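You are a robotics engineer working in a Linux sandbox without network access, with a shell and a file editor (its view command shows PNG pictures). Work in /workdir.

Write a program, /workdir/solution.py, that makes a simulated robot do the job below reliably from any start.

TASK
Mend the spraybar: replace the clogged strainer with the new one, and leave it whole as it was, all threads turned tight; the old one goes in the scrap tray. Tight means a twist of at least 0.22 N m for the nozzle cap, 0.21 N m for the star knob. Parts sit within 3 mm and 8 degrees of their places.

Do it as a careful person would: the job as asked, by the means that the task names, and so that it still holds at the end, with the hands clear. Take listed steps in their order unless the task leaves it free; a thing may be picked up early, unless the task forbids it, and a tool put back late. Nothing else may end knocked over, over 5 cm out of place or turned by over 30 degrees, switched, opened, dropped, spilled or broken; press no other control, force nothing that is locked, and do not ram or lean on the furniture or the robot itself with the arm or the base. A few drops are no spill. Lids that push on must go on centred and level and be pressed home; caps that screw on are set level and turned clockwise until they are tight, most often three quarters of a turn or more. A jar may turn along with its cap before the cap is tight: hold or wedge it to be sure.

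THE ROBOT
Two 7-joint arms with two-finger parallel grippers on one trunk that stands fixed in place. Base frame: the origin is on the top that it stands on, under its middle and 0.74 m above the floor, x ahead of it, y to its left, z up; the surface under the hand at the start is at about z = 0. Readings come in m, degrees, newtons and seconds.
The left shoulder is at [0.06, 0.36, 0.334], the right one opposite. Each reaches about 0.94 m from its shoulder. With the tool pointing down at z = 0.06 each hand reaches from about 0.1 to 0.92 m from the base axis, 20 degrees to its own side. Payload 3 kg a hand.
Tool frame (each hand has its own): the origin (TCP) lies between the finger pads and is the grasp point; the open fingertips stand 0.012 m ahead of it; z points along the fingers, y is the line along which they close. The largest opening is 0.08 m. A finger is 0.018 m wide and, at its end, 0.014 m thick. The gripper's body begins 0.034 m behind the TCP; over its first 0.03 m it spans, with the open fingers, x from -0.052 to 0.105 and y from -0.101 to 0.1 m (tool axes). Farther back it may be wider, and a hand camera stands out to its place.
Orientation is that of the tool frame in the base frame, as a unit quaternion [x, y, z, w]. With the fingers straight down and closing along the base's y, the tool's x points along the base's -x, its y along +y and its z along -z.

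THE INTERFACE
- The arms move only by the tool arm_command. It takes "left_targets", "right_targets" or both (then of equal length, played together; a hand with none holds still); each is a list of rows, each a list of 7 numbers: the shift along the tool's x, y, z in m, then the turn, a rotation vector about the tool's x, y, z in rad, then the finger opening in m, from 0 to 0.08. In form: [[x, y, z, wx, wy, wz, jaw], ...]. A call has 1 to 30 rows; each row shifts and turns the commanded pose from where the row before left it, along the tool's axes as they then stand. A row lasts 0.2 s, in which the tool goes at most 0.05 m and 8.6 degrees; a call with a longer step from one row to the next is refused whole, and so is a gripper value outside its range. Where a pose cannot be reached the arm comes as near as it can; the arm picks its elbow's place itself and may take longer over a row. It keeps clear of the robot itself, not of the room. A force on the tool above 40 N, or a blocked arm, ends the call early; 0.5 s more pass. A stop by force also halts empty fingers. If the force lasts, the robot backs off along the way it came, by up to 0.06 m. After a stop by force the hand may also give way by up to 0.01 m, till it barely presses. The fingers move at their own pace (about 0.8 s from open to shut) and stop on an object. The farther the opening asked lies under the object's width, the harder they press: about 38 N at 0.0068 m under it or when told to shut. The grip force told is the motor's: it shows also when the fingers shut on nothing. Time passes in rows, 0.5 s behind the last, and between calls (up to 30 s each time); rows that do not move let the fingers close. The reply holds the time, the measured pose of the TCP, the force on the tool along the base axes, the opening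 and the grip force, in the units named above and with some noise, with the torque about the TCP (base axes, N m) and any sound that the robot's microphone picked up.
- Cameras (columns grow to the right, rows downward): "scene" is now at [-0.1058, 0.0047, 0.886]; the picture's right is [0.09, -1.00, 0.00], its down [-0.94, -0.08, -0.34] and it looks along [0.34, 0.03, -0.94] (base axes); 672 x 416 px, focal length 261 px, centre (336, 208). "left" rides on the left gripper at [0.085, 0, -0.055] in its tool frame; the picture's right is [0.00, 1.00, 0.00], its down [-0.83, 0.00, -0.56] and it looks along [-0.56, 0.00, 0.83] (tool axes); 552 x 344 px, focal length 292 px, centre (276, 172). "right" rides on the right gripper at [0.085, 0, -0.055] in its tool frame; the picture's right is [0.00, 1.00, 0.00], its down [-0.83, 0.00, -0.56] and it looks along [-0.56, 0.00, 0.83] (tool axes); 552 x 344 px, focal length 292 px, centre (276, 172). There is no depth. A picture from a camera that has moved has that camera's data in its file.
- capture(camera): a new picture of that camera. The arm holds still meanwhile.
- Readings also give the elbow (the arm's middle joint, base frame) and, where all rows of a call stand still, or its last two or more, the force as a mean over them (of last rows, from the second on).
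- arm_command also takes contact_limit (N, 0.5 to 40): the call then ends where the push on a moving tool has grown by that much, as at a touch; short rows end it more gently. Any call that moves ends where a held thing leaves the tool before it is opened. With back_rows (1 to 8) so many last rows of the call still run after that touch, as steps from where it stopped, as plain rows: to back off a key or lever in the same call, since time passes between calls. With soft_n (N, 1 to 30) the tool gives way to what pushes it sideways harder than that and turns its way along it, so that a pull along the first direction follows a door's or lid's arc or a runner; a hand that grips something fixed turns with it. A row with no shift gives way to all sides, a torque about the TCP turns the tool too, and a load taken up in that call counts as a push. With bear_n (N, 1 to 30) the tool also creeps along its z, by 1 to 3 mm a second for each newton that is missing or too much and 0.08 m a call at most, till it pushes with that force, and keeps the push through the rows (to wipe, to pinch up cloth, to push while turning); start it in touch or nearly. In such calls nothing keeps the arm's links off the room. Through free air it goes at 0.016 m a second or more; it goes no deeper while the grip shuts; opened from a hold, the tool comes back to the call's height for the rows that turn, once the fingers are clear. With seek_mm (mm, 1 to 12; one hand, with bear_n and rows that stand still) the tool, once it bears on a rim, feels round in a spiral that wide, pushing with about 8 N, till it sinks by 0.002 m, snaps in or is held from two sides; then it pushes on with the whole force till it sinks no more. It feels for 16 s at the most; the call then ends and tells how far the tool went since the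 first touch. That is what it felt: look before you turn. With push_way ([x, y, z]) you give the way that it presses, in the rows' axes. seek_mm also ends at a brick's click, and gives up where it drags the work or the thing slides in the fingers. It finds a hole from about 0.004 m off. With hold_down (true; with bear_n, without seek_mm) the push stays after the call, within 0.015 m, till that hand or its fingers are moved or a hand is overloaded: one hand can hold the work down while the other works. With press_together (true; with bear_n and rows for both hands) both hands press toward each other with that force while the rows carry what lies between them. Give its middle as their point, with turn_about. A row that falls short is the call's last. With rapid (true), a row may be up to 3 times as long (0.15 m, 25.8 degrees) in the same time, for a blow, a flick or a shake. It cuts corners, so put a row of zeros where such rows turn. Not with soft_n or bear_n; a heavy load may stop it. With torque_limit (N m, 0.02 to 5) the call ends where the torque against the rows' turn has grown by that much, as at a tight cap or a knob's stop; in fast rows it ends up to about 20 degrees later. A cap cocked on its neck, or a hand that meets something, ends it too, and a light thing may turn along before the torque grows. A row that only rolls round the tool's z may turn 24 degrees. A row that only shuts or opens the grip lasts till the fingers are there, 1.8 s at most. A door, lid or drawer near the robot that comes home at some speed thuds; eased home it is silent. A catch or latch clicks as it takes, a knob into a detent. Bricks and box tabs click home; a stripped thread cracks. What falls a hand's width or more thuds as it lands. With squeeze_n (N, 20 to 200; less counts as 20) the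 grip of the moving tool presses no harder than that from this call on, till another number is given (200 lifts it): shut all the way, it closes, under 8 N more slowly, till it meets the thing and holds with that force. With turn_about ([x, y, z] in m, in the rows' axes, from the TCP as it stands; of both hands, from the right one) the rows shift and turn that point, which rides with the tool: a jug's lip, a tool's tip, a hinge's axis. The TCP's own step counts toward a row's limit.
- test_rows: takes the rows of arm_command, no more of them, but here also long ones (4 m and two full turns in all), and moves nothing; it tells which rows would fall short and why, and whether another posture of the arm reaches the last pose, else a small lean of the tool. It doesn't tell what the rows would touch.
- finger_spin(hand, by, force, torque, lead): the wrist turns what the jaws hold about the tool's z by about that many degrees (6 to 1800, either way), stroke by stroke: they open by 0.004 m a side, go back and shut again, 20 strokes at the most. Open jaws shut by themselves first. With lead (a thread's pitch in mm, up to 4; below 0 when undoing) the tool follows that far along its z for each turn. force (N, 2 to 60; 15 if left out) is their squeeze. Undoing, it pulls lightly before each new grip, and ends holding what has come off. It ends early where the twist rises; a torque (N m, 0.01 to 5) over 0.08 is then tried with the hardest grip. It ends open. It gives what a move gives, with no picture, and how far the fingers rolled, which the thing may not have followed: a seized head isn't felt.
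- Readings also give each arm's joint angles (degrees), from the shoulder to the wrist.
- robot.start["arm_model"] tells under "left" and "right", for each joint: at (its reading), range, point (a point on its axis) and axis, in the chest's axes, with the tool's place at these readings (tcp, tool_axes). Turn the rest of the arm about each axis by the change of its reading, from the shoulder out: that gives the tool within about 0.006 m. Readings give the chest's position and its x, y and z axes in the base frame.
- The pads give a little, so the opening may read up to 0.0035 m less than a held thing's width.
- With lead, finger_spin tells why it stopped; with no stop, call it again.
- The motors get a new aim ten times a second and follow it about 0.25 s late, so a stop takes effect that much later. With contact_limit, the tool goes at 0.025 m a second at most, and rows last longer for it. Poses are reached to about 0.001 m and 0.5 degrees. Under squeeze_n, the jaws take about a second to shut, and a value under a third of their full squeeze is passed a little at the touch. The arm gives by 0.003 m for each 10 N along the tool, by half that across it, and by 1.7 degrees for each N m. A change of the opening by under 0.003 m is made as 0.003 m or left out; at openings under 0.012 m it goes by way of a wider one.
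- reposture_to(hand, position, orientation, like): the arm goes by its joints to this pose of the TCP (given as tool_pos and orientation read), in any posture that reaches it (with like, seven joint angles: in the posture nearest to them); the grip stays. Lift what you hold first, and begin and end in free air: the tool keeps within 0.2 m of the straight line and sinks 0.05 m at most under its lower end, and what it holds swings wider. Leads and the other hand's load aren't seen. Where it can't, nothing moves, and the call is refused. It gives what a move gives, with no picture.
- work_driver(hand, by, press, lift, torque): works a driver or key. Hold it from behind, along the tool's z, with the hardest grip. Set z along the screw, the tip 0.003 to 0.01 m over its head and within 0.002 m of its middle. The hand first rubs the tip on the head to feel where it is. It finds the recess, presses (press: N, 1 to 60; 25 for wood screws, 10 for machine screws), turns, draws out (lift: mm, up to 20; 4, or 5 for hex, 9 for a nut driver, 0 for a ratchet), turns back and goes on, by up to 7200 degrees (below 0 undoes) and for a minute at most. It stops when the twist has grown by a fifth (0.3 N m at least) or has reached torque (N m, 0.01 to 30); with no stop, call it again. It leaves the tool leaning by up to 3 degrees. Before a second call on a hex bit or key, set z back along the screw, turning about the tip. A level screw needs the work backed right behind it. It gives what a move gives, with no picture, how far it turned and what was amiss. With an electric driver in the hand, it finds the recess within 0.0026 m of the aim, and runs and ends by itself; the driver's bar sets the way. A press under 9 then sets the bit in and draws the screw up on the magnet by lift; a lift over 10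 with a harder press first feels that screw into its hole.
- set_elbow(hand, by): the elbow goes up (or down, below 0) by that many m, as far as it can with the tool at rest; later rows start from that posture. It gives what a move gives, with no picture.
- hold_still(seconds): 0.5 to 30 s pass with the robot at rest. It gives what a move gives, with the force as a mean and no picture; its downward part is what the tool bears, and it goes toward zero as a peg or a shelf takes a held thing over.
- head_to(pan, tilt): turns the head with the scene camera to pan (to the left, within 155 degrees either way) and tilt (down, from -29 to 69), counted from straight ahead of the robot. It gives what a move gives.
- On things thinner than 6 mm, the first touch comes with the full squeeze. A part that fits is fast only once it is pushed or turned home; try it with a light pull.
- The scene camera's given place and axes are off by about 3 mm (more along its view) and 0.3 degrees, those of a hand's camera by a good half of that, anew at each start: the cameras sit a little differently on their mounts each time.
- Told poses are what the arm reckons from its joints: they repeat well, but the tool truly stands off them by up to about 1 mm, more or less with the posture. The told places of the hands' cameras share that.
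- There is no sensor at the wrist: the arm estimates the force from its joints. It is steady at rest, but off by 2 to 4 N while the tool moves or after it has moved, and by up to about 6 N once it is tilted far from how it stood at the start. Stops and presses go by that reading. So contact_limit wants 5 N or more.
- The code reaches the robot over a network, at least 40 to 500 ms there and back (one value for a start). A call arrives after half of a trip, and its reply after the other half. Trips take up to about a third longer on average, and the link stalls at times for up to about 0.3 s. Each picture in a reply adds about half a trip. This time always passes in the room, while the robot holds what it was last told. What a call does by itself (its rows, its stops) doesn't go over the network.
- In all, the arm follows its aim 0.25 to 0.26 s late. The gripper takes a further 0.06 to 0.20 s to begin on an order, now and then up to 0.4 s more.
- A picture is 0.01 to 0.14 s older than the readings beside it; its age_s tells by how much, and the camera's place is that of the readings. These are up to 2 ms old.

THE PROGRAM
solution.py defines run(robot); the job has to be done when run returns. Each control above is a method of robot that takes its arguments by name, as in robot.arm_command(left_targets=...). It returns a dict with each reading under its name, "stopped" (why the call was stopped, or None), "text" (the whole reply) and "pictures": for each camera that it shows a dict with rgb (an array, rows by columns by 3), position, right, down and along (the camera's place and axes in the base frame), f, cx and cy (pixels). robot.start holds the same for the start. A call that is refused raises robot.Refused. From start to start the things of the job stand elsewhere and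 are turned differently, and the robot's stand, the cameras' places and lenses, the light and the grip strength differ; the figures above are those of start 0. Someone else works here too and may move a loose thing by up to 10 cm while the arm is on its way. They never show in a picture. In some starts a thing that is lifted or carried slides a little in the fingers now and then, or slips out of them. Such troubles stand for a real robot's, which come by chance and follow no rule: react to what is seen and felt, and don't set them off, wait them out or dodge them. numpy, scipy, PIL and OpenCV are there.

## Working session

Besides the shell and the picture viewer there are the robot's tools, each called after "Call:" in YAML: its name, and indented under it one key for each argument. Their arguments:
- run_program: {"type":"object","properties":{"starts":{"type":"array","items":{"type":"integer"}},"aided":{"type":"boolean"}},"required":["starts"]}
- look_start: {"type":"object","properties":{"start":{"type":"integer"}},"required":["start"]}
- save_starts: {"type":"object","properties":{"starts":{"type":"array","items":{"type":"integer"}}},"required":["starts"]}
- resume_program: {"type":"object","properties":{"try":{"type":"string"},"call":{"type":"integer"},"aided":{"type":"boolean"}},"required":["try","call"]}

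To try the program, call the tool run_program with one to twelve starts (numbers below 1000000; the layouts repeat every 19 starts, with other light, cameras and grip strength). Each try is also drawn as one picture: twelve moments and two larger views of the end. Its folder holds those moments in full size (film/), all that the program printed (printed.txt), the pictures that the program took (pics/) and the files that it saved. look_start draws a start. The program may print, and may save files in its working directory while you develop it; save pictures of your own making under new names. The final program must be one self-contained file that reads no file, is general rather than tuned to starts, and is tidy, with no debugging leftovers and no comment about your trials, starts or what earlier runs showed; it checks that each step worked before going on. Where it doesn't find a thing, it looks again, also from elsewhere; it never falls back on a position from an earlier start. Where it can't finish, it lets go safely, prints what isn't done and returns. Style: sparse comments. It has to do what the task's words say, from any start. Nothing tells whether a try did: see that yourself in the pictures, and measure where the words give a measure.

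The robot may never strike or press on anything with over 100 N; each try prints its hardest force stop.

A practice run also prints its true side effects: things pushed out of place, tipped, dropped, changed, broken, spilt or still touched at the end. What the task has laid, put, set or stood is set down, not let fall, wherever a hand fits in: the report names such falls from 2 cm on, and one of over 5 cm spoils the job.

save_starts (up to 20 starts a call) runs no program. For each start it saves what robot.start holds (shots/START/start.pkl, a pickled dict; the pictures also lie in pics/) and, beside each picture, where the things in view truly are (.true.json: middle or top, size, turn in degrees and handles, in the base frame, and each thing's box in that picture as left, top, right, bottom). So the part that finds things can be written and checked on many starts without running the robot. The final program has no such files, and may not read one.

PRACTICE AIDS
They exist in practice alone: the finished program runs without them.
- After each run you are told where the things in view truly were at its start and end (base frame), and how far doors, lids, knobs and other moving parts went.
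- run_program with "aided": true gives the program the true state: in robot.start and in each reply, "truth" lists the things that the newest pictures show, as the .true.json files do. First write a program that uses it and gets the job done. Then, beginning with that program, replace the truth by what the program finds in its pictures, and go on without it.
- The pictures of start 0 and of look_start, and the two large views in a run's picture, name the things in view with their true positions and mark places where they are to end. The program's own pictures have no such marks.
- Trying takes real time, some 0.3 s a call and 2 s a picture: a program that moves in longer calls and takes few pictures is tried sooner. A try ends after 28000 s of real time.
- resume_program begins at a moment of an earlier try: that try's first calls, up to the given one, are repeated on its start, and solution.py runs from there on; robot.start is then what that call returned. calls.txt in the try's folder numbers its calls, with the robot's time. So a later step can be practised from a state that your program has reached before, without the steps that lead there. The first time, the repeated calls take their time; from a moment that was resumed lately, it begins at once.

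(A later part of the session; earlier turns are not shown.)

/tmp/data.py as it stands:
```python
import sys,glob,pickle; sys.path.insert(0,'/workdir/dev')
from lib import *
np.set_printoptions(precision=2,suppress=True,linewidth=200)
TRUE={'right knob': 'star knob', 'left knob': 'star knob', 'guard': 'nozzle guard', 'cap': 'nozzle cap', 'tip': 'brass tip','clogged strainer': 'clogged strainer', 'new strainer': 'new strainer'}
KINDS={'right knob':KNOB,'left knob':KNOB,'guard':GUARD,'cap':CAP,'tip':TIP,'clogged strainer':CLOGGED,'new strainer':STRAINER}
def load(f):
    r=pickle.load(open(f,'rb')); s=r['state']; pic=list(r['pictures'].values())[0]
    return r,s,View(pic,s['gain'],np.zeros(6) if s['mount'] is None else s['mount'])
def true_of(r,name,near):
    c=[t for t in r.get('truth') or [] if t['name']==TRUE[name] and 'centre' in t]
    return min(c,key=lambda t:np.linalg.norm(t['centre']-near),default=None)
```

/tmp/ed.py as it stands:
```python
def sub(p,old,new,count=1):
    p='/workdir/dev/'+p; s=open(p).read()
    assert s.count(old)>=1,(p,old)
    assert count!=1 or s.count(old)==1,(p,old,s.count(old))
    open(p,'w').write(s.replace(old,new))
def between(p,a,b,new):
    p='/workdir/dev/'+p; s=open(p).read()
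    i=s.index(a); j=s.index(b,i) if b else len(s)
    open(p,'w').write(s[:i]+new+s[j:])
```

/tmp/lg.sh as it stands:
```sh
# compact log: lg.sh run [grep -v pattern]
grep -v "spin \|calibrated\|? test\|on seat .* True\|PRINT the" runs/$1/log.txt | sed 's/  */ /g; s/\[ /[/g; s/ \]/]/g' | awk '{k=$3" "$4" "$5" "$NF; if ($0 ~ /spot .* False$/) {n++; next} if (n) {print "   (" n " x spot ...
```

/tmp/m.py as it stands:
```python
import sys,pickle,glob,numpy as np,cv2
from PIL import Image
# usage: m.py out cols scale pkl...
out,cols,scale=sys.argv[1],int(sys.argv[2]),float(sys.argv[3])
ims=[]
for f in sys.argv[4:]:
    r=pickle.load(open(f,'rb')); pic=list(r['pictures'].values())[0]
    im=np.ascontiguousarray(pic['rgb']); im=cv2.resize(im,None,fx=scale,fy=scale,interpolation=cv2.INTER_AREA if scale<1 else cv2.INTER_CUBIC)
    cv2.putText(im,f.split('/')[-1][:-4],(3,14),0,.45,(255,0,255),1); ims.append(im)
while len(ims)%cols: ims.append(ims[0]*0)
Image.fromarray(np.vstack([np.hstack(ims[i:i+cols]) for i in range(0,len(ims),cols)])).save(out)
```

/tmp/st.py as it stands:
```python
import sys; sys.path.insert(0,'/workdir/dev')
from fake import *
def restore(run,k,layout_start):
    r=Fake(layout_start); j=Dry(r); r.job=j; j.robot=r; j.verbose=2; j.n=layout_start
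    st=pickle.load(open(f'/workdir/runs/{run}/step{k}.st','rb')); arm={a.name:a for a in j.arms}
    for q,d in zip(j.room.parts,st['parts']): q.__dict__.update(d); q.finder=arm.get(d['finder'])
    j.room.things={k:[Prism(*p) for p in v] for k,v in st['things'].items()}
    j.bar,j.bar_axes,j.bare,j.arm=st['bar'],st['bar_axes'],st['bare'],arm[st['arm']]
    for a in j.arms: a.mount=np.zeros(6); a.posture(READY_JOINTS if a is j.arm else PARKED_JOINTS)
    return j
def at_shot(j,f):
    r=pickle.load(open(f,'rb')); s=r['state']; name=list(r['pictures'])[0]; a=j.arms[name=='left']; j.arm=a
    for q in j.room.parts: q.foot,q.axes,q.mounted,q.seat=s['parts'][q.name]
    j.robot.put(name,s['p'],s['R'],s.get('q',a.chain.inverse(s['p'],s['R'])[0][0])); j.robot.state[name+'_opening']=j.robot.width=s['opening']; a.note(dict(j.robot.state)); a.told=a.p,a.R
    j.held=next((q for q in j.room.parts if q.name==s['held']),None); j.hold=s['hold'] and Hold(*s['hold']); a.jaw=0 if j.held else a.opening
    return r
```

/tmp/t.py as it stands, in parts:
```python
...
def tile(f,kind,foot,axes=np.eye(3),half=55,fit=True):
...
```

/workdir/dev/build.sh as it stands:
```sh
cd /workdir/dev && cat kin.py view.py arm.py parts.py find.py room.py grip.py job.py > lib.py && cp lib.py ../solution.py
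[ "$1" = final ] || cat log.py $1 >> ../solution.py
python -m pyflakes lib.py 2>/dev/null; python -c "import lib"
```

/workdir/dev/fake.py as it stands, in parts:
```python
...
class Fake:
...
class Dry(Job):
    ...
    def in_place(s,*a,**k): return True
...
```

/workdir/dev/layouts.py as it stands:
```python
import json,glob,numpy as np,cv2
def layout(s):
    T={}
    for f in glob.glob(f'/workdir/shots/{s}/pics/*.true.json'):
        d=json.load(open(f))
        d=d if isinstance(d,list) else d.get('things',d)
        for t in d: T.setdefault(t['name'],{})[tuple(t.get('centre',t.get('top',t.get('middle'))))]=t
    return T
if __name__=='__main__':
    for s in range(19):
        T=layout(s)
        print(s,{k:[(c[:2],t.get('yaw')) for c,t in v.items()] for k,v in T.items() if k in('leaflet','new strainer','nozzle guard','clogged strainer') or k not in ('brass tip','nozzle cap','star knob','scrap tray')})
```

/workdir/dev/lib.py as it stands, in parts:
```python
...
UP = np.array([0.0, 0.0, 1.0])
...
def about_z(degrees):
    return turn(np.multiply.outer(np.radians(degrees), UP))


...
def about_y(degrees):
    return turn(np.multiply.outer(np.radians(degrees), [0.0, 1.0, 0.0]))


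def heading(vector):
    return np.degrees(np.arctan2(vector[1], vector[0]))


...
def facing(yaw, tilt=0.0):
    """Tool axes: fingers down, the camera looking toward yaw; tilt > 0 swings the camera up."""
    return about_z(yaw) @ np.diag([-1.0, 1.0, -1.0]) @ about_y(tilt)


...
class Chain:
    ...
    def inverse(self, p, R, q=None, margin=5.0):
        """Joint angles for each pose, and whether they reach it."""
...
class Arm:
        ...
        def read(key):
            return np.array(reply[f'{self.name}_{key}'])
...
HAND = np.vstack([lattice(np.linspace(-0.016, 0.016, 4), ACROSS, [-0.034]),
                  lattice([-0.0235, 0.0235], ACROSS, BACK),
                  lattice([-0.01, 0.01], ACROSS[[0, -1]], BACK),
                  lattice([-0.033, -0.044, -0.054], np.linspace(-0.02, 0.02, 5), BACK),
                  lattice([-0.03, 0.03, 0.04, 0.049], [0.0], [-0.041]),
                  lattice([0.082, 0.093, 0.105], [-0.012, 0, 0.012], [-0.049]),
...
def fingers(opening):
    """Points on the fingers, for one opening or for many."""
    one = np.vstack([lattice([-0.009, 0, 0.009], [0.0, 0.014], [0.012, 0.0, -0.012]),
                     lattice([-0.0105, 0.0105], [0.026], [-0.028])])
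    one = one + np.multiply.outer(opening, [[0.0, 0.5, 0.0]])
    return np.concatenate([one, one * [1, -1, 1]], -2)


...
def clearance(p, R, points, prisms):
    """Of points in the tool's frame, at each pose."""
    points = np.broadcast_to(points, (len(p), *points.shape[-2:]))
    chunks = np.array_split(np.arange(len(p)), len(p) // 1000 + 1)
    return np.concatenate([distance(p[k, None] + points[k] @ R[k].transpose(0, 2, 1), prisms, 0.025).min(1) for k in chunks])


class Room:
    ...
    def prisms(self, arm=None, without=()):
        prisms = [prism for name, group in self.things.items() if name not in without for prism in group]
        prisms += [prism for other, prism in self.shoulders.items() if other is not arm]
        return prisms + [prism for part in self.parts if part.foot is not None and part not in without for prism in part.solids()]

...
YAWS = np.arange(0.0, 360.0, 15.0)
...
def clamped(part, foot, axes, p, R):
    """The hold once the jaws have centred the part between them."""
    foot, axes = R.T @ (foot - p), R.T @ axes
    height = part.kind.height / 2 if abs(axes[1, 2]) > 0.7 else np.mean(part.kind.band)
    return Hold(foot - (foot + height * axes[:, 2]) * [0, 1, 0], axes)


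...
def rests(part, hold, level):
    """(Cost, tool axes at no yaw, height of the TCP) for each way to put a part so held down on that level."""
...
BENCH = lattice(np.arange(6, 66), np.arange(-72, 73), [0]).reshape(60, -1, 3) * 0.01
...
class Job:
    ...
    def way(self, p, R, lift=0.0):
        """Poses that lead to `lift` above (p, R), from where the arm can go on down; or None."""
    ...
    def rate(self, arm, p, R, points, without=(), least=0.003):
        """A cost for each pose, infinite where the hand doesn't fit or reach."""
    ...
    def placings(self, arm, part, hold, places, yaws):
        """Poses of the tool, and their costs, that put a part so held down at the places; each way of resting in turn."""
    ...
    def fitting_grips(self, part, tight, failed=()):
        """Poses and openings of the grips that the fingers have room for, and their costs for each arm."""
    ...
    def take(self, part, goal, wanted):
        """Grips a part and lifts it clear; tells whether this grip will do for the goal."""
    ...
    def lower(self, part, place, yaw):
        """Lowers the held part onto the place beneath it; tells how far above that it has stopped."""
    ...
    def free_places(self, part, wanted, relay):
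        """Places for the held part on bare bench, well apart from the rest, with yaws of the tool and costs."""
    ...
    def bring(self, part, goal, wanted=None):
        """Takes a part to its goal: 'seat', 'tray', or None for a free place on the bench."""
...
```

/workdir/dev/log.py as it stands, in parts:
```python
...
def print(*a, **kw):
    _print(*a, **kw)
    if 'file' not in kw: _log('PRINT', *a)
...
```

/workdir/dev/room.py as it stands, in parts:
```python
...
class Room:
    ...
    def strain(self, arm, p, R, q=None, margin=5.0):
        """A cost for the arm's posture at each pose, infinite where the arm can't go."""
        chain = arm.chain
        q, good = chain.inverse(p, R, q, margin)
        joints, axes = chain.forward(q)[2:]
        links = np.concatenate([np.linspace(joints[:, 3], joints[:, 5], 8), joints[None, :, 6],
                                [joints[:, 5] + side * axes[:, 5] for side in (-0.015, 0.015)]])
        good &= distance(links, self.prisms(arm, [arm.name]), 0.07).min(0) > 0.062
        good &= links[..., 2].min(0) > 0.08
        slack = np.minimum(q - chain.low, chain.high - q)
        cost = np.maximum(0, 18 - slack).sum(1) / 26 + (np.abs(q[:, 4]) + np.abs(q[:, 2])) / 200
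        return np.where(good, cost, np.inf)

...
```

```bash
cd /workdir; cat > /tmp/g5.py <<'E'
exec(open('/tmp/data.py').read())
for run in sorted(glob.glob('runs/032*'))+['runs/033_start205']:
    last=None
    for f in sorted(glob.glob(run+'/s*_*.pkl'),key=lambda f:int(f.split('/s')[-1].split('_')[0])):
        r=pickle.load(open(f,'rb')); s=r['state']
        if s['held']=='guard': continue
        t=[t for t in r.get('truth') or [] if t['name']=='nozzle guard']
        if not t: continue
        t=t[0]; key=(np.round(t['centre'],2).tolist(),t['tilt'])
        if key!=last:
            last=key
            if t['tilt'] or not (abs(t['centre'][2]-.007)<.002 or abs(t['centre'][2]-.089)<.002): print(f,{k:(np.round(v,3).tolist() if k!='name' else v) for k,v in t.items() if k in('centre','tilt','yaw','turn')}, s['bar'][0].round(2))
print(t)
E
python /tmp/g5.py
```

```text
runs/032_start14/s133_view_of.pkl {'centre': [0.315, -0.16, 0.013], 'yaw': -74.0, 'tilt': 2} [0.21 0.   0.  ]
runs/032_start17/s137_view_of.pkl {'centre': [0.299, -0.035, 0.052], 'yaw': -23.0, 'tilt': 173} [0.31 0.05 0.  ]
runs/032_start17/s297_take.pkl {'centre': [0.282, -0.05, 0.05], 'yaw': 21.0, 'tilt': 174} [0.31 0.05 0.  ]
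runs/032_start17/s315_take.pkl {'centre': [0.284, -0.052, 0.05], 'yaw': 24.0, 'tilt': 175} [0.31 0.05 0.  ]
runs/032_start17/s318_take.pkl {'centre': [0.285, -0.052, 0.056], 'yaw': 24.0, 'tilt': 173} [0.31 0.05 0.  ]
runs/032_start17/s321_view_of.pkl {'centre': [0.267, -0.051, 0.046], 'yaw': 13.0, 'tilt': 169} [0.31 0.05 0.  ]
runs/032_start17/s324_take.pkl {'centre': [0.267, -0.051, 0.049], 'yaw': 13.0, 'tilt': 175} [0.31 0.05 0.  ]
runs/032_start17/s330_take.pkl {'centre': [0.27, -0.054, 0.049], 'yaw': 20.0, 'tilt': 174} [0.31 0.05 0.  ]
runs/032_start17/s342_take.pkl {'centre': [0.275, -0.054, 0.049], 'yaw': 22.0, 'tilt': 174} [0.31 0.05 0.  ]
runs/032_start17/s348_take.pkl {'centre': [0.276, -0.055, 0.049], 'yaw': 24.0, 'tilt': 174} [0.31 0.05 0.  ]
runs/032_start17/s360_take.pkl {'centre': [0.278, -0.055, 0.05], 'yaw': 24.0, 'tilt': 175} [0.31 0.05 0.  ]
runs/032_start17/s366_take.pkl {'centre': [0.278, -0.054, 0.05], 'yaw': 24.0, 'tilt': 174} [0.31 0.05 0.  ]
runs/032_start17/s487_look_at_hold.pkl {'centre': [0.276, -0.053, 0.047], 'yaw': 21.0, 'tilt': 168} [0.31 0.05 0.  ]
runs/032_start17/s1020_take.pkl {'centre': [0.245, -0.056, 0.042], 'yaw': 15.0, 'tilt': 170} [0.31 0.05 0.  ]
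runs/032_start17/s1041_view_of.pkl {'centre': [0.339, -0.267, 0.06], 'yaw': -77.0, 'tilt': 165} [0.31 0.05 0.  ]
runs/032_start17/s1044_take.pkl {'centre': [0.338, -0.267, 0.061], 'yaw': -77.0, 'tilt': 164} [0.31 0.05 0.  ]
runs/032_start17/s1066_take.pkl {'centre': [0.329, -0.269, 0.06], 'yaw': -81.0, 'tilt': 165} [0.31 0.05 0.  ]
runs/032_start17/s1069_take.pkl {'centre': [0.318, -0.27, 0.06], 'yaw': -87.0, 'tilt': 165} [0.31 0.05 0.  ]
runs/032_start17/s1072_take.pkl {'centre': [0.365, -0.258, 0.06], 'yaw': -65.0, 'tilt': 164} [0.31 0.05 0.  ]
runs/032_start17/s1095_take.pkl {'centre': [0.347, -0.265, 0.06], 'yaw': -74.0, 'tilt': 165} [0.31 0.05 0.  ]
runs/032_start17/s1110_take.pkl {'centre': [0.344, -0.265, 0.06], 'yaw': -75.0, 'tilt': 165} [0.31 0.05 0.  ]
runs/032_start17/s1128_view_of.pkl {'centre': [0.346, -0.265, 0.061], 'yaw': -74.0, 'tilt': 164} [0.31 0.05 0.  ]
runs/032_start17/s1139_take.pkl {'centre': [0.405, -0.231, 0.056], 'yaw': -44.0, 'tilt': 165} [0.31 0.05 0.  ]
runs/032_start17/s1142_view_of.pkl {'centre': [0.415, -0.221, 0.044], 'yaw': -38.0, 'tilt': 169} [0.31 0.05 0.  ]
runs/032_start17/s1145_take.pkl {'centre': [0.415, -0.221, 0.044], 'yaw': -38.0, 'tilt': 170} [0.31 0.05 0.  ]
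runs/032_start17/s1154_take.pkl {'centre': [0.416, -0.221, 0.044], 'yaw': -38.0, 'tilt': 169} [0.31 0.05 0.  ]
runs/032_start17/s1157_view_of.pkl {'centre': [0.415, -0.22, 0.044], 'yaw': -38.0, 'tilt': 170} [0.31 0.05 0.  ]
{'name': 'nozzle guard', 'centre': [0.519, -0.16, 0.007], 'size': [0.412, 0.05, 0.013], 'yaw': -90.0, 'tilt': 0, 'foot_top_z': [0.0, 0.013]}
```

```bash
cd /workdir; for r in runs/032*; do echo "== $r"; grep -a -A9 "DROPPED guard" $r/log.txt | grep -a "DROPPED\|guard True\|Stopped\|TROUBLE\|force" | sed 's/  */ /g' | cut -c1-130 | head -8; done; python /tmp/m.py /tmp/a.png 3 0.75 runs/032_start14/s133_view_of.pkl runs/032_start17/s137_view_of.pkl runs/032_start17/s297_take.pkl runs/033_start205/s352_view_of.pkl runs/033_start205/s320_take.pkl runs/033_start205/s154_set_down.pkl
```

```text
== runs/032_start1
[145 529] DROPPED guard [ 0.4328 -0.2751 0.1438]
[149 542] spot guard True [ 0.437 -0.282 0. ] lean 0
[174 628] DROPPED cap [0.2746 0.1455 0.1412]
[436 947] DROPPED guard [ 0.3529 -0.1495 0.1377]
[443 961] spot guard True [ 0.492 -0.276 0. ] lean 0
[445 961] ! go go_best ['stopped in row 11 (right hand): the force on the tool passed its limit at 113 N (the readi']
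[453 979] spot guard True [ 0.354 -0.209 0. ] lean 0
== runs/032_start12
[176 788] DROPPED guard [ 0.3061 -0.0174 0.115 ]
[180 798] spot guard True [ 0.305 -0.022 0. ] err [-1.8 0.4 0. ] lean 0/0
[206 885] DROPPED cap [0.1934 0.1017 0.139 ]
[1157 2081] DROPPED guard [0.3968 0.088 0.2463]
[1161 2095] spot guard True [0.321 0.157 0. ] err [0.8 0.2 0. ] lean 0/0
[1170 2116] spot guard True [0.321 0.157 0. ] err [0.5 0.4 0. ] lean 0/0
[1195 2152] spot guard True [ 0.439 -0.494 0. ] err [-0.2 -0.2 0. ] lean 0/0
== runs/032_start14
[129 521] DROPPED guard [ 0.3134 -0.1608 0.1224]
[133 531] spot guard True [ 0.315 -0.16 0. ] err [ 0.4 -0.4 6. ] lean 0/2
[163 633] DROPPED cap [0.1801 0.0748 0.1417]
[454 1039] DROPPED guard [0.2837 0.0365 0.1336]
[458 1054] spot guard True [0.346 0.136 0. ] lean 0
[461 1059] spot guard True [0.347 0.136 0. ] lean 0
[486 1083] spot guard True [0.441 0.401 0. ] lean 0
== runs/032_start17
[133 512] DROPPED guard [ 0.311 -0.0504 0.1378]
[137 523] spot guard True [0.188 0.007 0. ] err [111.2 -42.2 45. ] lean 0/173
[162 606] DROPPED cap [0.2436 0.1252 0.084 ]
[1037 1584] DROPPED guard [ 0.3237 -0.1674 0.1372]
[1041 1598] spot guard True [ 0.254 -0.219 0. ] err [ 84.9 -47.9 53. ] lean 0/165
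[1047 1607] spot guard True [ 0.341 -0.221 0. ] err [ -3.1 -45.9 54. ] lean 0/164
[1049 1607] ! go go_best ['stopped in row 8 (left hand): the force on the tool passed its limit at 41 N (the readings']
[1053 1619] ! go go_best ['stopped in row 13 (left hand): the force on the tool passed its limit at 42 N (the reading']
== runs/032_start3
[144 763] DROPPED guard [0.2476 0.1091 0.1373]
[148 772] spot guard True [0.338 0.102 0. ] lean 0
[173 857] DROPPED cap [0.2403 0.0598 0.1304]
== runs/032_start7
[130 519] DROPPED guard [ 0.484 -0.2407 0.296 ]
[134 530] spot guard True [ 0.482 -0.26 0. ] lean 0
[158 620] DROPPED cap [0.201 0.1205 0.09 ]
```

View /tmp/a.png

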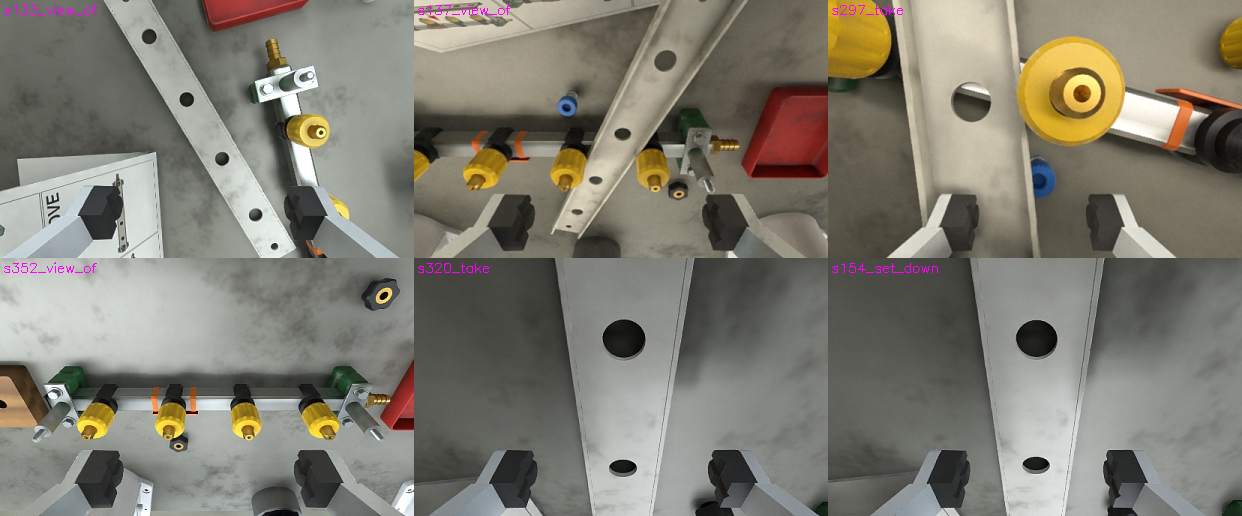

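```bash
cd /workdir; cat dev/fake.py; sh /tmp/lg.sh 032_start12 | sed -n '/STEP 9/,$p' | head -24
```

```text
"""Kinematic dry run of the planner on the true layouts."""
import sys,pickle,time; sys.path.insert(0,'/workdir/dev')
from lib import *
import lib
from layouts import layout
np.set_printoptions(precision=3,suppress=True,linewidth=200)
EXTRA={9:(.317,.233),13:(.35,.382),18:(.153,.489)}
LY=0
class Fake:
    class Refused(Exception): pass
    def __init__(s,n):
        s.start=pickle.load(open(f'/workdir/shots/{n}/start.pkl','rb')); s.state=dict(s.start); s.state['text']=''; s.state['stopped']=None
        s.ch={k:Chain(s.start,k) for k in('left','right')}; s.trace=[]; s.rows=0
    def put(s,h,p,R,q):
        s.state[h+'_tool_pos']=p; s.state[h+'_orientation']=Rotation.from_matrix(R).as_quat(); s.state[h+'_joint angles']=q
    def arm_command(s,**kw):
        h='left' if 'left_targets' in kw else 'right'; rows=kw[h+'_targets']
        p=np.array(s.state[h+'_tool_pos']); R=Rotation.from_quat(s.state[h+'_orientation']).as_matrix(); P=[];RR=[]
        for r in rows:
            assert np.linalg.norm(r[:3])<=.05 and np.linalg.norm(r[3:6])<=np.radians(8.6)
            p=p+R@r[:3]; R=R@turn(r[3:6]); P.append(p); RR.append(R); s.trace.append((h,p,s.job.held and s.job.held.name)); s.rows+=1
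        q,ok=s.ch[h].inverse(np.array(P),np.array(RR),margin=1)
        if not ok.all(): print('     (fake: IK fails at',np.array(P)[~ok][0],')')
        s.put(h,p,R,q[-1]); jaw=rows[-1][6]
        s.state[h+'_opening']=jaw if jaw>0 else s.width; s.state['text']=''
        return dict(s.state)
    def test_rows(s,**kw): return dict(text='ok')
    def reposture_to(s,hand,position,orientation,like):
        s.put(hand,np.array(position),Rotation.from_quat(orientation).as_matrix(),np.array(like)); return dict(s.state)
    def finger_spin(s,hand,by,**kw):
        r=dict(s.state); r['fingers rolled']=1080; r['text']='come off torque asked'; s.width=.032
        if by>0: s.state[hand+'_tool_pos']=r[hand+'_tool_pos']=np.array(r[hand+'_tool_pos'])-[0,0,.007]
        if by<0:
            r[hand+'_opening']=.032; r[hand+'_finger_force']=28; s.state[hand+'_tool_pos']=r[hand+'_tool_pos']=np.array(r[hand+'_tool_pos'])+[0,0,.009]
        return r
def pose(arm): return '%s %s y%.0f t%.0f r%.0f q%s'%(arm.name[0],arm.p.round(3),heading([arm.R[1,1],-arm.R[0,1]]),np.degrees(np.arcsin(arm.R[2,0])),np.degrees(np.arcsin(arm.R[2,1])),arm.q.round().astype(int))
class Dry(Job):
    verbose=True
    def survey(s):
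        T=s.T; b=np.array(list(T['nozzle guard'])[0])*[1,1,0]; s.set_bar(b,about_z(90)); [k.assign(b+[0,x,0],s.bar_axes) for k,x in zip(s.knobs,STUDS)]
        s.arm=s.arms[1]; s.arm.posture(READY_JOINTS); s.arms[0].posture(PARKED_JOINTS)
        L=list(T['leaflet'].values())[0]; A=about_z(L['yaw']+180); s.room.add_leaflet(np.array(L['centre'])*[1,1,0]+.0965*A[:,1],A)
        s.tray.foot=b+[0,-.335,0]; s.block.foot=b+[-.01,.29,0]
        for t in T.get('strainer block',{}).values(): s.block.foot=np.array(t['centre'])*[1,1,0]; s.block.axes=about_z(t['yaw']+90)
        c=s.strainer or (list(T['new strainer'])[0] if 'new strainer' in T else EXTRA.get(s.n,(b[0]-.07,b[1]+.2)))
        s.new.foot=np.array([c[0],c[1],0])
        if s.n==11 and not s.strainer: s.new.axes=about_z(LY)@about_y(82); s.new.foot=np.array(c)-.017*s.new.axes[:,2]
        s.bare=np.ones(BENCH.shape[:2],bool)
    def spot(s,*a,**k): return True
    def look_at_hold(s,*a): return False
    def spot_on_seat(s,part,view): part.foot=part.seat; return True
    def calibrate(s,knob): s.arm.mount=np.zeros(6)
    def find_clogged(s): s.view_of(s.bar+[0,0,.05],.3); return .045
    def hover(s,part,*a):
        s.robot.width=part.kind.width; return super().hover(part,*a)
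    def grasped(s,part,*a):
        if s.verbose and (s.verbose>1 or part in(s.new,)): print('   take',part.name,pose(s.arm))
        super().grasped(part,*a)
    def let_go(s):
        if s.verbose and (s.verbose>1 or s.held in(s.new,)): print('   put ',s.held.name,pose(s.arm))
        part=s.held; super().let_go()
        if not part.kind.length:
            sl=np.degrees(np.arcsin(min(1,part.axes[2,2]))); sl=min(part.kind.slopes,key=lambda x:abs(x-sl))
            if sl!=90 or part.axes[2,2]<.9999: part.axes=about_z(heading(part.axes[:,2]))@about_y(90-sl)
    def in_place(s,*a,**k): return True
Arm.look=lambda s:True
lib.find_level=lambda v,p,f,m=0:(f,0)
def dry(n,verbose=1,strainer=None):
    r=Fake(n); j=Dry(r); r.job=j; j.robot=r; j.T=layout(24 if n==5 else n); j.n=n; j.verbose=verbose; j.strainer=strainer; t=time.time()
    print('layout',n)
    try:
        for name,f in j.steps(): f()
    except Trouble as e: print('   TROUBLE',e)
    z={}
    for h,p,w in r.trace:
        if w: z[w]=max(z.get(w,0),p[2])
    print('   rows',r.rows,'cpu %.0f'%(time.time()-t),'top',{k[:5]:round(float(v),2) for k,v in z.items()})
    return r,j
if __name__=='__main__':
    for n in sys.argv[2:]: dry(int(n),int(sys.argv[1]))
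[416 1196] == STEP 9 fit the cap
[418 1205] hover cap ('r [0.164 0.089 0.051] yaw 5 tilt -21 roll 0', 'jaw 0.041', 'TIGHT', 'relay')
[419 1205] spot cap True [0.158 0.162 0.03] err [-0.2 0.9 0.] lean 180/180
[421 1209] hover cap ('r [0.158 0.162 0.053] yaw 19 tilt -15 roll -0', 'jaw 0.041', 'TIGHT', 'relay')
[422 1209] spot cap True [0.158 0.163 0.03] err [-0.3 0.3 -0.] lean 180/180
[431 1219] hold cap r [0.158 0.162 0.032] yaw 24 tilt -15 roll -0 op 0.0339 dz -35.6 err [-1.1 -1. -0.8] lean 180/180
[441 1219] DROPPED cap [0.2763 0.2525 0.114]
[445 1235] spot cap True [0.281 0.254 0.03] lean 180
[445 1235] spot block True [0.201 0.34 0.] lean 0
[446 1235] on seat tip False
[449 1238] on seat tip False
[452 1240] on seat tip False
   (2 x spot False)
[461 1249] spot tip True [0.206 0.092 0.078] lean 0
[461 1249] spot block True [0.202 0.34 0.] lean 0
[463 1253] hover tip ('r [0.206 0.092 0.134] yaw 30 tilt 0 roll 0', 'jaw 0.025', '', '')
[464 1253] spot tip True [0.202 0.092 0.078] lean 0
[475 1266] hold tip r [0.213 0.095 0.119] yaw -0 tilt 0 roll -0 op 0.0115 dz 4.9 lean 0
[484 1277] on seat tip False
[487 1279] on seat tip False
[490 1281] on seat tip False
[493 1284] spot tip True [0.083 0.094 0.012] lean 106
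[493 1284] spot block True [0.2 0.338 0.] lean 0
[495 1288] hover tip ('r [0.101 0.093 0.051] yaw 2 tilt 15 roll -0', 'jaw 0.025', '', 'relay')
```

```bash
cd /workdir; export OMP_NUM_THREADS=1; cat > /tmp/i1.py <<'E'
exec(open('/tmp/st.py').read())
j=restore('033_start202',9,12)
for part in (j.cap,j.knobs[0]):
    print(part.name,part.foot)
    part.axes=about_y(180); part.foot=np.r_[part.foot[:2],part.kind.height]
    p,R,jaw,costs=j.fitting_grips(part,False)
    seen=set()
    for k in np.argsort(np.minimum(*costs.values())):
        t=round(np.degrees(np.arcsin(R[k][2,0])))
        if t in seen: continue
        seen.add(t); h=clamped(part,part.foot,part.axes,p[k],R[k])
        print(t,p[k].round(3),[round(c[k],1) for c in costs.values()],[(round(c,1),round(np.degrees(np.arcsin(L[2,0]))),round(z,3)) for c,L,z in rests(part,h,0.)])
    part.axes=about_y(90); part.foot=np.r_[part.foot[:2],part.kind.radius]
    print('lying')
    for yaw in (0,90):
      part.axes=about_z(yaw)@about_y(90)
      p,R,jaw,costs=j.fitting_grips(part,False)
      for k in range(len(p)):
        t=round(np.degrees(np.arcsin(R[k][2,0]))); h=clamped(part,part.foot,part.axes,p[k],R[k])
        if yaw==0: print(t,'lean %.0f'%h.lean,p[k].round(3),[round(c[k],1) for c in costs.values()],[(round(c,1),round(np.degrees(np.arcsin(L[2,0]))),round(z,3)) for c,L,z in rests(part,h,0.)])
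E
python /tmp/i1.py | sed 's/np.float64//g'
```

```text
cap [0.12 0.12 0.  ]
0 [0.12  0.12  0.022] [(1.3), (inf)] [((30.0), 0, (0.022))]
8 [0.121 0.12  0.022] [(1.6), (inf)] [((30.2), 8, (0.022))]
15 [0.118 0.118 0.022] [(2.8), (inf)] [((30.3), 15, (0.022))]
35 [0.115 0.12  0.021] [(inf), (inf)] [((17.5), -35, (0.026)), ((30.7), 35, (0.021))]
45 [0.114 0.12  0.02 ] [(inf), (inf)] [((16.6), -35, (0.025)), ((30.9), 45, (0.02))]
-8 [0.121 0.12  0.022] [(inf), (inf)] [((18.5), 57, (0.024)), ((30.2), -8, (0.022))]
25 [0.116 0.119 0.021] [(inf), (inf)] [((21.1), -37, (0.03)), ((30.5), 25, (0.021))]
-27 [0.123 0.121 0.021] [(inf), (inf)] [((16.8), 56, (0.022)), ((30.5), -27, (0.021))]
-15 [0.121 0.121 0.022] [(inf), (inf)] [((17.8), 57, (0.024)), ((30.3), -15, (0.022))]
-21 [0.122 0.121 0.021] [(inf), (inf)] [((17.3), 56, (0.023)), ((30.4), -21, (0.021))]
lying
0 lean 90 [0.136 0.12  0.021] [(2.1), (inf)] [((15.0), 0, (0.021))]
-8 lean 98 [0.135 0.12  0.021] [(1.2), (inf)] [((15.2), -8, (0.021)), ((33.6), 55, (0.021))]
8 lean 82 [0.136 0.12  0.021] [(inf), (inf)] [((15.2), 8, (0.021))]
-15 lean 105 [0.136 0.12  0.021] [(inf), (inf)] [((15.3), -15, (0.021)), ((33.1), 54, (0.02))]
15 lean 75 [0.137 0.12  0.021] [(inf), (inf)] [((15.3), 15, (0.021))]
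-21 lean 111 [0.136 0.12  0.021] [(inf), (inf)] [((15.4), -21, (0.021)), ((32.6), 52, (0.018))]
25 lean 65 [0.138 0.12  0.021] [(inf), (inf)] [((5.6), -37, (0.029)), ((15.5), 25, (0.021))]
-27 lean 117 [0.137 0.12  0.021] [(inf), (inf)] [((15.5), -27, (0.021)), ((32.1), 51, (0.016))]
35 lean 55 [0.139 0.12  0.02 ] [(inf), (inf)] [((2.6), -35, (0.025)), ((15.7), 35, (0.02))]
45 lean 45 [0.139 0.12  0.02 ] [(inf), (inf)] [((1.7), -34, (0.023)), ((15.9), 45, (0.02))]
0 lean 90 [0.136 0.12  0.021] [(inf), (inf)] [((15.0), 0, (0.021))]
-8 lean 82 [0.136 0.12  0.021] [(inf), (inf)] [((3.5), 57, (0.024)), ((15.2), -8, (0.021))]
8 lean 98 [0.135 0.12  0.021] [(inf), (inf)] [((15.2), 8, (0.021))]
-15 lean 75 [0.137 0.12  0.021] [(inf), (inf)] [((2.9), 56, (0.023)), ((15.3), -15, (0.021))]
15 lean 105 [0.136 0.12  0.021] [(inf), (inf)] [((15.3), 15, (0.021))]
-21 lean 69 [0.137 0.12  0.021] [(inf), (inf)] [((2.4), 56, (0.022)), ((15.4), -21, (0.021))]
25 lean 115 [0.136 0.12  0.021] [(inf), (inf)] [((15.5), 25, (0.021))]
-27 lean 63 [0.138 0.12  0.021] [(inf), (inf)] [((1.8), 55, (0.021)), ((15.5), -27, (0.021))]
35 lean 125 [0.137 0.12  0.02 ] [(inf), (inf)] [((15.7), 35, (0.02)), ((32.8), -32, (0.018))]
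45 lean 135 [0.137 0.12  0.02 ] [(inf), (inf)] [((15.9), 45, (0.02)), ((32.0), -31, (0.016))]
right knob [ 0.319 -0.16   0.   ]
8 [ 0.32  -0.159  0.018] [(2.0), (2.4)] [((30.2), 8, (0.018))]
15 [ 0.321 -0.159  0.018] [(2.0), (2.7)] [((30.3), 15, (0.018))]
0 [ 0.319 -0.16   0.018] [(inf), (2.1)] [((30.0), 0, (0.018))]
-8 [ 0.32  -0.161  0.018] [(2.2), (2.4)] [((18.5), 56, (0.023)), ((30.2), -8, (0.018))]
25 [ 0.321 -0.158  0.017] [(2.2), (3.0)] [((21.8), -37, (0.029)), ((30.5), 25, (0.017))]
-15 [ 0.321 -0.161  0.018] [(3.1), (3.4)] [((17.9), 56, (0.022)), ((30.3), -15, (0.018))]
35 [ 0.322 -0.157  0.017] [(3.3), (4.2)] [((17.6), -35, (0.024)), ((30.7), 35, (0.017))]
-21 [ 0.321 -0.162  0.017] [(4.0), (4.2)] [((17.4), 55, (0.021)), ((30.4), -21, (0.017))]
-27 [ 0.32  -0.164  0.017] [(4.5), (4.4)] [((16.9), 55, (0.021)), ((30.5), -27, (0.017))]
45 [ 0.321 -0.166  0.017] [(5.2), (5.1)] [((16.7), -34, (0.023)), ((30.9), 45, (0.017))]
lying
0 lean 90 [ 0.331 -0.16   0.02 ] [(2.3), (2.5)] [((15.0), 0, (0.019))]
-8 lean 98 [ 0.332 -0.16   0.02 ] [(inf), (inf)] [((15.2), -8, (0.019))]
8 lean 82 [ 0.333 -0.16   0.02 ] [(0.6), (1.0)] [((15.2), 8, (0.019))]
-15 lean 105 [ 0.333 -0.16   0.02 ] [(inf), (inf)] [((15.3), -15, (0.019)), ((35.1), 47, (0.015))]
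15 lean 75 [ 0.334 -0.16   0.02 ] [(0.6), (1.1)] [((15.3), 15, (0.019))]
-21 lean 111 [ 0.334 -0.16   0.02 ] [(inf), (inf)] [((15.4), -21, (0.019)), ((35.6), 41, (0.015))]
25 lean 65 [ 0.335 -0.16   0.02 ] [(0.8), (1.4)] [((15.5), 25, (0.019))]
-27 lean 117 [ 0.334 -0.16   0.02 ] [(inf), (inf)] [((15.5), -27, (0.019)), ((35.8), 35, (0.015))]
35 lean 55 [ 0.336 -0.16   0.019] [(inf), (inf)] [((2.7), -33, (0.022)), ((15.7), 35, (0.019))]
45 lean 45 [ 0.337 -0.16   0.019] [(inf), (inf)] [((1.8), -33, (0.021)), ((15.9), 45, (0.018))]
0 lean 90 [ 0.331 -0.16   0.02 ] [(2.0), (2.3)] [((15.0), 0, (0.019))]
-8 lean 82 [ 0.333 -0.16   0.02 ] [(inf), (inf)] [((4.0), 54, (0.02)), ((15.2), -8, (0.019))]
8 lean 98 [ 0.332 -0.16   0.02 ] [(inf), (0.9)] [((15.2), 8, (0.019))]
-15 lean 75 [ 0.334 -0.16   0.02 ] [(inf), (inf)] [((3.1), 54, (0.02)), ((15.3), -15, (0.019))]
15 lean 105 [ 0.333 -0.16   0.02 ] [(inf), (1.4)] [((15.3), 15, (0.019))]
-21 lean 69 [ 0.335 -0.16   0.02 ] [(inf), (inf)] [((2.5), 54, (0.019)), ((15.4), -21, (0.019))]
25 lean 115 [ 0.334 -0.16   0.02 ] [(inf), (2.2)] [((15.5), 25, (0.019))]
-27 lean 63 [ 0.336 -0.16   0.02 ] [(inf), (inf)] [((2.0), 53, (0.019)), ((15.5), -27, (0.019))]
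35 lean 125 [ 0.335 -0.16   0.019] [(inf), (4.3)] [((15.7), 35, (0.019)), ((35.9), -27, (0.015))]
45 lean 135 [ 0.335 -0.16   0.019] [(inf), (inf)] [((15.9), 45, (0.018)), ((35.5), -17, (0.014))]
```

```bash
cd /workdir; export OMP_NUM_THREADS=1; cat > /tmp/i2.py <<'E'
exec(open('/tmp/st.py').read())
j=restore('033_start202',9,12)
places=BENCH[::3,::3].reshape(-1,3)
for arm in j.arms:
  for tilt,z in ((45,.022),(50,.022),(55,.022),(60,.03),(-27,.022),(-33,.024)):
    P=np.repeat(places,12,0)+z*UP; R=facing(np.tile(YAWS[::2],len(places)),tilt)
    c=j.rate(arm,P,R,HAND); print(arm.name,tilt,np.isfinite(c).sum(),c.min().round(1), 'places',np.isfinite(c).reshape(-1,12).any(1).sum(),'of',len(places))
part=j.cap
part.axes=about_y(180); part.foot=np.r_[.4,-.25,part.kind.height]
pr=Job.prospect
def prospect(s,*a):
    r=pr(s,*a); print('      prospect %.1f'%r,'slope %.0f'%np.degrees(np.arcsin(s.held.axes[2,2].clip(-1,1))),a[1].round(2)); return r
Job.prospect=prospect
try: j.bring(part,'seat')
except Trouble as e: print(e)
E
timeout 500 python /tmp/i2.py | head -70
```

```text
right 45 1123 0.0 places 283 of 980
right 50 789 0.0 places 255 of 980
right 55 0 inf places 0 of 980
right 60 806 0.0 places 239 of 980
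right -27 1031 0.0 places 271 of 980
right -33 742 0.0 places 270 of 980
left 45 1184 0.6 places 316 of 980
left 50 1071 0.6 places 268 of 980
left 55 0 inf places 0 of 980
left 60 0 inf places 0 of 980
left -27 1133 0.6 places 296 of 980
left -33 946 0.6 places 293 of 980
   take cap l [ 0.398 -0.251  0.022] y30 t-15 r0 q[ 70  52  -7  87 -13  43 105]
      prospect 25.3 slope -90 [ 0.38 -0.22  0.02]
      prospect 25.9 slope -90 [ 0.3  -0.08  0.02]
      prospect 25.1 slope -90 [0.44 0.28 0.02]
      prospect 25.3 slope -90 [0.48 0.34 0.02]
      prospect 24.8 slope -90 [0.4  0.34 0.02]
      prospect 25.3 slope -90 [0.48 0.42 0.02]
no room for the cap
```

```bash
cd /workdir; export OMP_NUM_THREADS=1; python - <<'E'
exec(open('/tmp/ed.py').read())
sub('/workdir/dev/fake.py',"    def in_place(s,*a,**k): return True\n","    def lower(s,*a): return max(0,super().lower(*a))\n")
E
cat > /tmp/i2.py <<'E'
exec(open('/tmp/st.py').read())
j=restore('033_start202',9,12)
part=j.cap
part.axes=about_y(180); part.foot=np.r_[.4,-.25,part.kind.height]
j.take(part,'seat',None)
places,yaws,cost=j.free_places(part,None,'seat')
print([(round(c,1),round(np.degrees(np.arcsin(L[2,0]))),round(np.degrees(np.arcsin(L[2,1]))),round(z,4)) for c,L,z in rests(part,j.hold,0.)])
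p,R,strain=j.placings(j.arm,part,j.hold,places,yaws)
print(len(places),np.isfinite(strain).reshape(-1,len(places)).sum(1))
k=0; print(p[k],(p[k]+HAND@R[k].T)[:,2].min())
c=np.tile(cost,len(p)//len(places))+strain
for k in np.argsort(c)[:5]: print(c[k],p[k],bool(j.way(p[k],R[k],.016)))
E
timeout 500 python /tmp/i2.py | sed 's/np.float64//g'
```

```text
   take cap l [ 0.398 -0.251  0.022] y30 t-15 r0 q[ 70  52  -7  87 -13  43 105]
[((17.8), 57, 0, (0.0236)), ((30.3), -15, 0, (0.0217))]
2124 [  0 327]
[ 0.373 -0.224  0.024] 0.0050143450475707285
31.98384389795799 [ 0.378 -0.22   0.022] True
32.11503997719798 [ 0.378 -0.221  0.022] True
32.421336623101325 [ 0.379 -0.222  0.022] True
33.154713585566576 [ 0.302 -0.081  0.022] True
34.181125873834105 [ 0.302 -0.061  0.022] TrueTraceback (most recent call last):
  File "<stdin>", line 2, in <module>
  File "<string>", line 2, in sub
FileNotFoundError: [Errno 2] No such file or directory: '/workdir/dev//workdir/dev/fake.py'
```

```bash
cd /workdir; export OMP_NUM_THREADS=1; python - <<'E'
exec(open('/tmp/ed.py').read())
sub('fake.py',"    def in_place(s,*a,**k): return True\n","    def lower(s,*a): return max(0,super().lower(*a))\n")
E
cat > /tmp/i2.py <<'E'
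exec(open('/tmp/st.py').read())
j=restore('033_start202',9,12)
for arm in j.arms:
  print(arm.chain.low,arm.chain.high)
  for tilt in (45,50,55,57,60,70):
    p=arm.chain.shoulder*[1,1,0]+[.4,0,.03]; R=facing(YAWS,tilt)
    q,good=arm.chain.inverse(np.tile(p,(24,1)),R)
    print(arm.name,tilt,YAWS[good],np.isfinite(j.room.strain(arm,np.tile(p,(24,1)),R)).sum(),q[0].round())
E
timeout 500 python /tmp/i2.py | sed 's/np.float64//g'
```

```text
[-164.  -99. -164.    6. -164.  -33. -209.] [164.  99. 164. 174. 164. 179. 119.]
right 45 [  0.  15.  30.  45.  60.  75.  90. 105. 120. 135. 240. 255. 270. 285. 300. 315. 330. 345.] 9 [ -0.  34.  -0. 121.   0.  70.  -0.]
right 50 [  0.  15.  30.  45.  60.  75.  90. 105. 120. 135. 240. 255. 270. 285. 300. 315. 330. 345.] 7 [ -0.  37.  -0. 116.   0.  77.  -0.]
right 55 [  0.  15.  30.  45.  60.  75.  90. 105. 120. 135. 240. 255. 270. 285. 300. 315. 330. 345.] 6 [ -0.  40.  -0. 112.   0.  83.  -0.]
right 57 [  0.  15.  30.  45.  60.  75.  90. 105. 120. 135. 240. 255. 270. 285. 300. 315. 330. 345.] 6 [ -0.  42.  -0. 110.   0.  85.  -0.]
right 60 [  0.  15.  30.  45.  60.  75.  90. 105. 120. 135. 240. 255. 270. 285. 300. 315. 330. 345.] 6 [ -0.  44.  -0. 108.   0.  89.  -0.]
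right 70 [  0.  15.  30.  45.  60.  75.  90. 105. 120. 135. 225. 240. 255. 270. 285. 300. 315. 330. 345.] 0 [ -0.  51.   0.  99.  -0. 101.  -0.]
[-164.  -99. -164.    6. -164.  -33. -209.] [164.  99. 164. 174. 164. 179. 119.]
left 45 [  0.  15.  30.  45.  60.  75.  90. 105. 120. 225. 240. 255. 270. 285. 300. 315. 330. 345.] 10 [  0.  34.  -0. 121.   0.  70.   0.]
left 50 [  0.  15.  30.  45.  60.  75.  90. 105. 120. 225. 240. 255. 270. 285. 300. 315. 330. 345.] 9 [  0.  37.  -0. 116.   0.  77.   0.]
left 55 [  0.  15.  30.  45.  60.  75.  90. 105. 120. 225. 240. 255. 270. 285. 300. 315. 330. 345.] 7 [  0.  40.  -0. 112.   0.  83.   0.]
left 57 [  0.  15.  30.  45.  60.  75.  90. 105. 120. 225. 240. 255. 270. 285. 300. 315. 330. 345.] 6 [  0.  42.  -0. 110.   0.  85.   0.]
left 60 [  0.  15.  30.  45.  60.  75.  90. 105. 120. 225. 240. 255. 270. 285. 300. 315. 330. 345.] 0 [  0.  44.  -0. 108.   0.  89.   0.]
left 70 [  0.  15.  30.  45.  60.  75.  90. 105. 120. 135. 225. 240. 255. 270. 285. 300. 315. 330. 345.] 0 [  0.  51.  -0.  99.   0. 101.   0.]
```

```bash
cd /workdir; cat > /tmp/i2.py <<'E'
exec(open('/tmp/st.py').read())
for n in (1,12):
  r=Fake(n)
  for k,c in r.ch.items():
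    print(k,((c.points-c.tcp)@c.tool).round(3)[3:],(c.axes@c.tool).round(2)[5:])
E
python /tmp/i2.py
```

```text
left [[ 0.452  0.038 -0.351]
 [ 0.088  0.007 -0.207]
 [ 0.088  0.007 -0.207]
 [ 0.     0.    -0.1  ]] [[-0.08  1.   -0.  ]
 [-0.    0.   -1.  ]]
right [[ 0.403 -0.215 -0.342]
 [ 0.078 -0.041 -0.207]
 [ 0.078 -0.041 -0.207]
 [-0.    -0.    -0.1  ]] [[ 0.47  0.88 -0.  ]
 [ 0.   -0.    1.  ]]
left [[ 0.451  0.135 -0.294]
 [ 0.084  0.025 -0.207]
 [ 0.084  0.025 -0.207]
 [-0.     0.    -0.1  ]] [[-0.28  0.96 -0.  ]
 [ 0.    0.   -1.  ]]
right [[ 0.426 -0.    -0.408]
 [ 0.088  0.    -0.207]
 [ 0.088  0.    -0.207]
 [ 0.    -0.    -0.1  ]] [[ 0.  1. -0.]
 [ 0. -0.  1.]]
```

```bash
cd /workdir; export OMP_NUM_THREADS=1; python - <<'E'
exec(open('/tmp/ed.py').read())
sub('room.py',"""        links = np.concatenate([np.linspace(joints[:, 3], joints[:, 5], 8), joints[None, :, 6],
                                [joints[:, 5] + side * axes[:, 5] for side in (-0.015, 0.015)]])
""","""        links = np.concatenate([np.linspace(joints[:, 3], joints[:, 5], 8),
                                [joints[:, 5] + side * axes[:, 5] for side in (-0.015, 0.015)]])
""")
E
sh dev/build.sh; cat > /tmp/i2.py <<'E'
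exec(open('/tmp/st.py').read())
for name,at in (('cap',(.4,-.25)),('cap',(.16,.16)),('knob',(.4,-.25)),('knob',(.15,.1))):
  j=restore('033_start202',9,12)
  part=j.cap if name=='cap' else j.knobs[0]
  part.axes=about_y(180); part.foot=np.r_[at,part.kind.height]; t=time.time(); print(name,at)
  try: j.bring(part,'seat')
  except Trouble as e: print(e)
  print('cpu',time.time()-t)
E
timeout 550 python /tmp/i2.py
```

```text
cap (0.4, -0.25)
   take cap l [ 0.398 -0.251  0.022] y30 t-15 r0 q[ 70  52  -7  87 -13  43 105]
   put  cap l [0.4   0.471 0.018] y90 t57 r-0 q[-48  32  11 136  43  61  15]
   take cap l [0.4   0.46  0.021] y-90 t45 r-0 q[ 24  24 -25 152 -79  36 -12]
   put  cap l [0.419 0.479 0.017] y-120 t-34 r0 q[ -32   26    6  138   22   47 -164]
   take cap l [0.42  0.48  0.021] y-60 t0 r0 q[-18  19   0 157   0   4 -78]
   put  cap l [0.44  0.48  0.018] y-60 t0 r0 q[-18  21   0 153   0   6 -78]
   take cap l [0.44  0.48  0.018] y-60 t0 r0 q[-18  21   0 153   0   6 -78]
   put  cap l [0.4   0.36  0.018] y-60 t0 r0 q[  0  18   0 163   0  -1 -60]
   take cap r [0.4   0.36  0.018] y120 t-0 r-0 q[ 65  78   0  38   0  64 -55]
cpu 12.045060873031616
cap (0.16, 0.16)
   take cap r [0.153 0.158 0.017] y20 t-15 r-0 q[ 98  33 -18 133 -24  10  87]
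   put  cap r [0.431 0.251 0.021] y140 t59 r0 q[ 81  78 -19  50 -34  83 -54]
   take cap r [0.434 0.249 0.02 ] y140 t45 r0 q[ 78  67 -16  64 -29  69 -55]
   put  cap r [0.437 0.317 0.014] y170 t45 r0 q[ 83  70 -23  66 -32  47 -72]
   take cap l [0.436 0.317 0.015] y170 t-8 r-0 q[   7   20   -1  152   -1   16 -182]
   put  cap l [0.359 0.377 0.018] y80 t57 r-0 q[-35  28  10 147  48  57   9]
   take cap r [0.36  0.38  0.025] y125 t-0 r-0 q[ 68  79   0  35   0  66 -57]
cpu 10.315704107284546
knob (0.4, -0.25)
   take right knob l [ 0.398 -0.251  0.018] y30 t-15 r0 q[ 70  53  -7  87 -13  43 105]
   put  right knob l [0.36  0.359 0.016] y60 t56 r0 q[-25  29   7 142  36  61  10]
   take right knob r [0.352 0.346 0.018] y60 t-21 r-0 q[70 57 -3 85 -3 17 11]
   put  right knob r [0.441 0.28  0.013] y150 t53 r0 q[ 81  76 -21  54 -34  70 -59]
   take right knob l [0.44  0.28  0.013] y-90 t0 r-0 q[ 12  21   0 155   0   4 -78]
cpu 8.269066333770752
knob (0.15, 0.1)
   take right knob r [0.149 0.1   0.016] y-10 t-15 r-0 q[ 98  28 -17 139 -26  16 118]
   put  right knob r [0.442 0.3   0.015] y170 t55 r0 q[ 88  70 -29  70 -40  47 -63]
   take right knob r [0.455 0.297 0.018] y-10 t-27 r0 q[ 73  63 -14  71 -21  42  92]
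   put  right knob r [0.308 0.37  0.013] y140 t-27 r-0 q[ 58  65  14  69  20  42 -91]
   take right knob r [0.309 0.37  0.013] y-40 t-15 r-0 q[ 78  76  -8  42  -6  68 118]
   put  right knob r [0.442 0.3   0.014] y170 t54 r0 q[ 87  70 -28  70 -39  46 -64]
   take right knob l [0.44  0.3   0.014] y-85 t0 r0 q[  9  21   0 155   0   4 -76]
cpu 9.936377048492432
```

```bash
cd /workdir; export OMP_NUM_THREADS=1; cat > /tmp/i3.py <<'E'
exec(open('/tmp/st.py').read())
j=restore('033_start200',7,10)
part=j.new
print(part.foot)
def show():
  for tight in (False,True):
    p,R,jaw,costs=j.fitting_grips(part,tight)
    print(tight,len(p),{a.name:(np.isfinite(c).sum(),c.min().round(1)) for a,c in costs.items()})
    if tight:
      for a,c in costs.items():
        for k in np.argsort(c)[:2]:
          if np.isfinite(c[k]): print('  ',a.name,p[k],'yaw %.0f tilt %.0f roll %.0f'%(heading([R[k][1,1],-R[k][0,1]]),*np.degrees(np.arcsin(R[k][2,:2]))),c[k],clearance(p[k:k+1],R[k:k+1],HAND,j.room.prisms(a,[part])),clearance(p[k:k+1],R[k:k+1],fingers(jaw[k]),j.room.prisms(a,[part])))
show()
r=pickle.load(open('runs/033_start200/s255_view_of.pkl','rb'))
print([t for t in r['truth'] if t['name']=='new strainer'])
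part.foot=np.array([.22,.268,.007]); part.axes=about_z(-124)@about_y(82)
show()
E
python /tmp/i3.py; ls runs/033_start200/*.pkl | tail -4; python /tmp/m.py /tmp/a.png 2 1 $(ls runs/033_start200/s2[45]*.pkl | tail -2); grep -a "call\|24[4-9]" runs/033_start200/calls.txt | head -12 | cut -c1-200
```

```text
[0.224 0.264 0.   ]
False 0 {}
True 500 {'right': (np.int64(1), np.float64(7.2)), 'left': (np.int64(0), np.float64(inf))}
   right [0.217 0.263 0.038] yaw -170 tilt 8 roll 0 7.165975759654399 [0.002] [0.001]
[{'name': 'new strainer', 'centre': [0.21, 0.253, 0.009], 'size': [0.021, 0.021, 0.034], 'yaw': 158.0, 'tilt': 81, 'foot_top_z': [-0.008, 0.027]}]
False 9 {'right': (np.int64(0), np.float64(inf)), 'left': (np.int64(0), np.float64(inf))}
True 1500 {'right': (np.int64(0), np.float64(inf)), 'left': (np.int64(0), np.float64(inf))}
runs/033_start200/s229_look_at_hold.pkl
runs/033_start200/s236_set_down.pkl
runs/033_start200/s252_view_of.pkl
runs/033_start200/s255_view_of.pkl
45 249.0 s finger_spin
244 748.6 s test_rows
245 755.0 s test_rows
246 762.0 s arm_command
247 764.8 s arm_command
248 767.6 s arm_command
249 769.0 s arm_command
```

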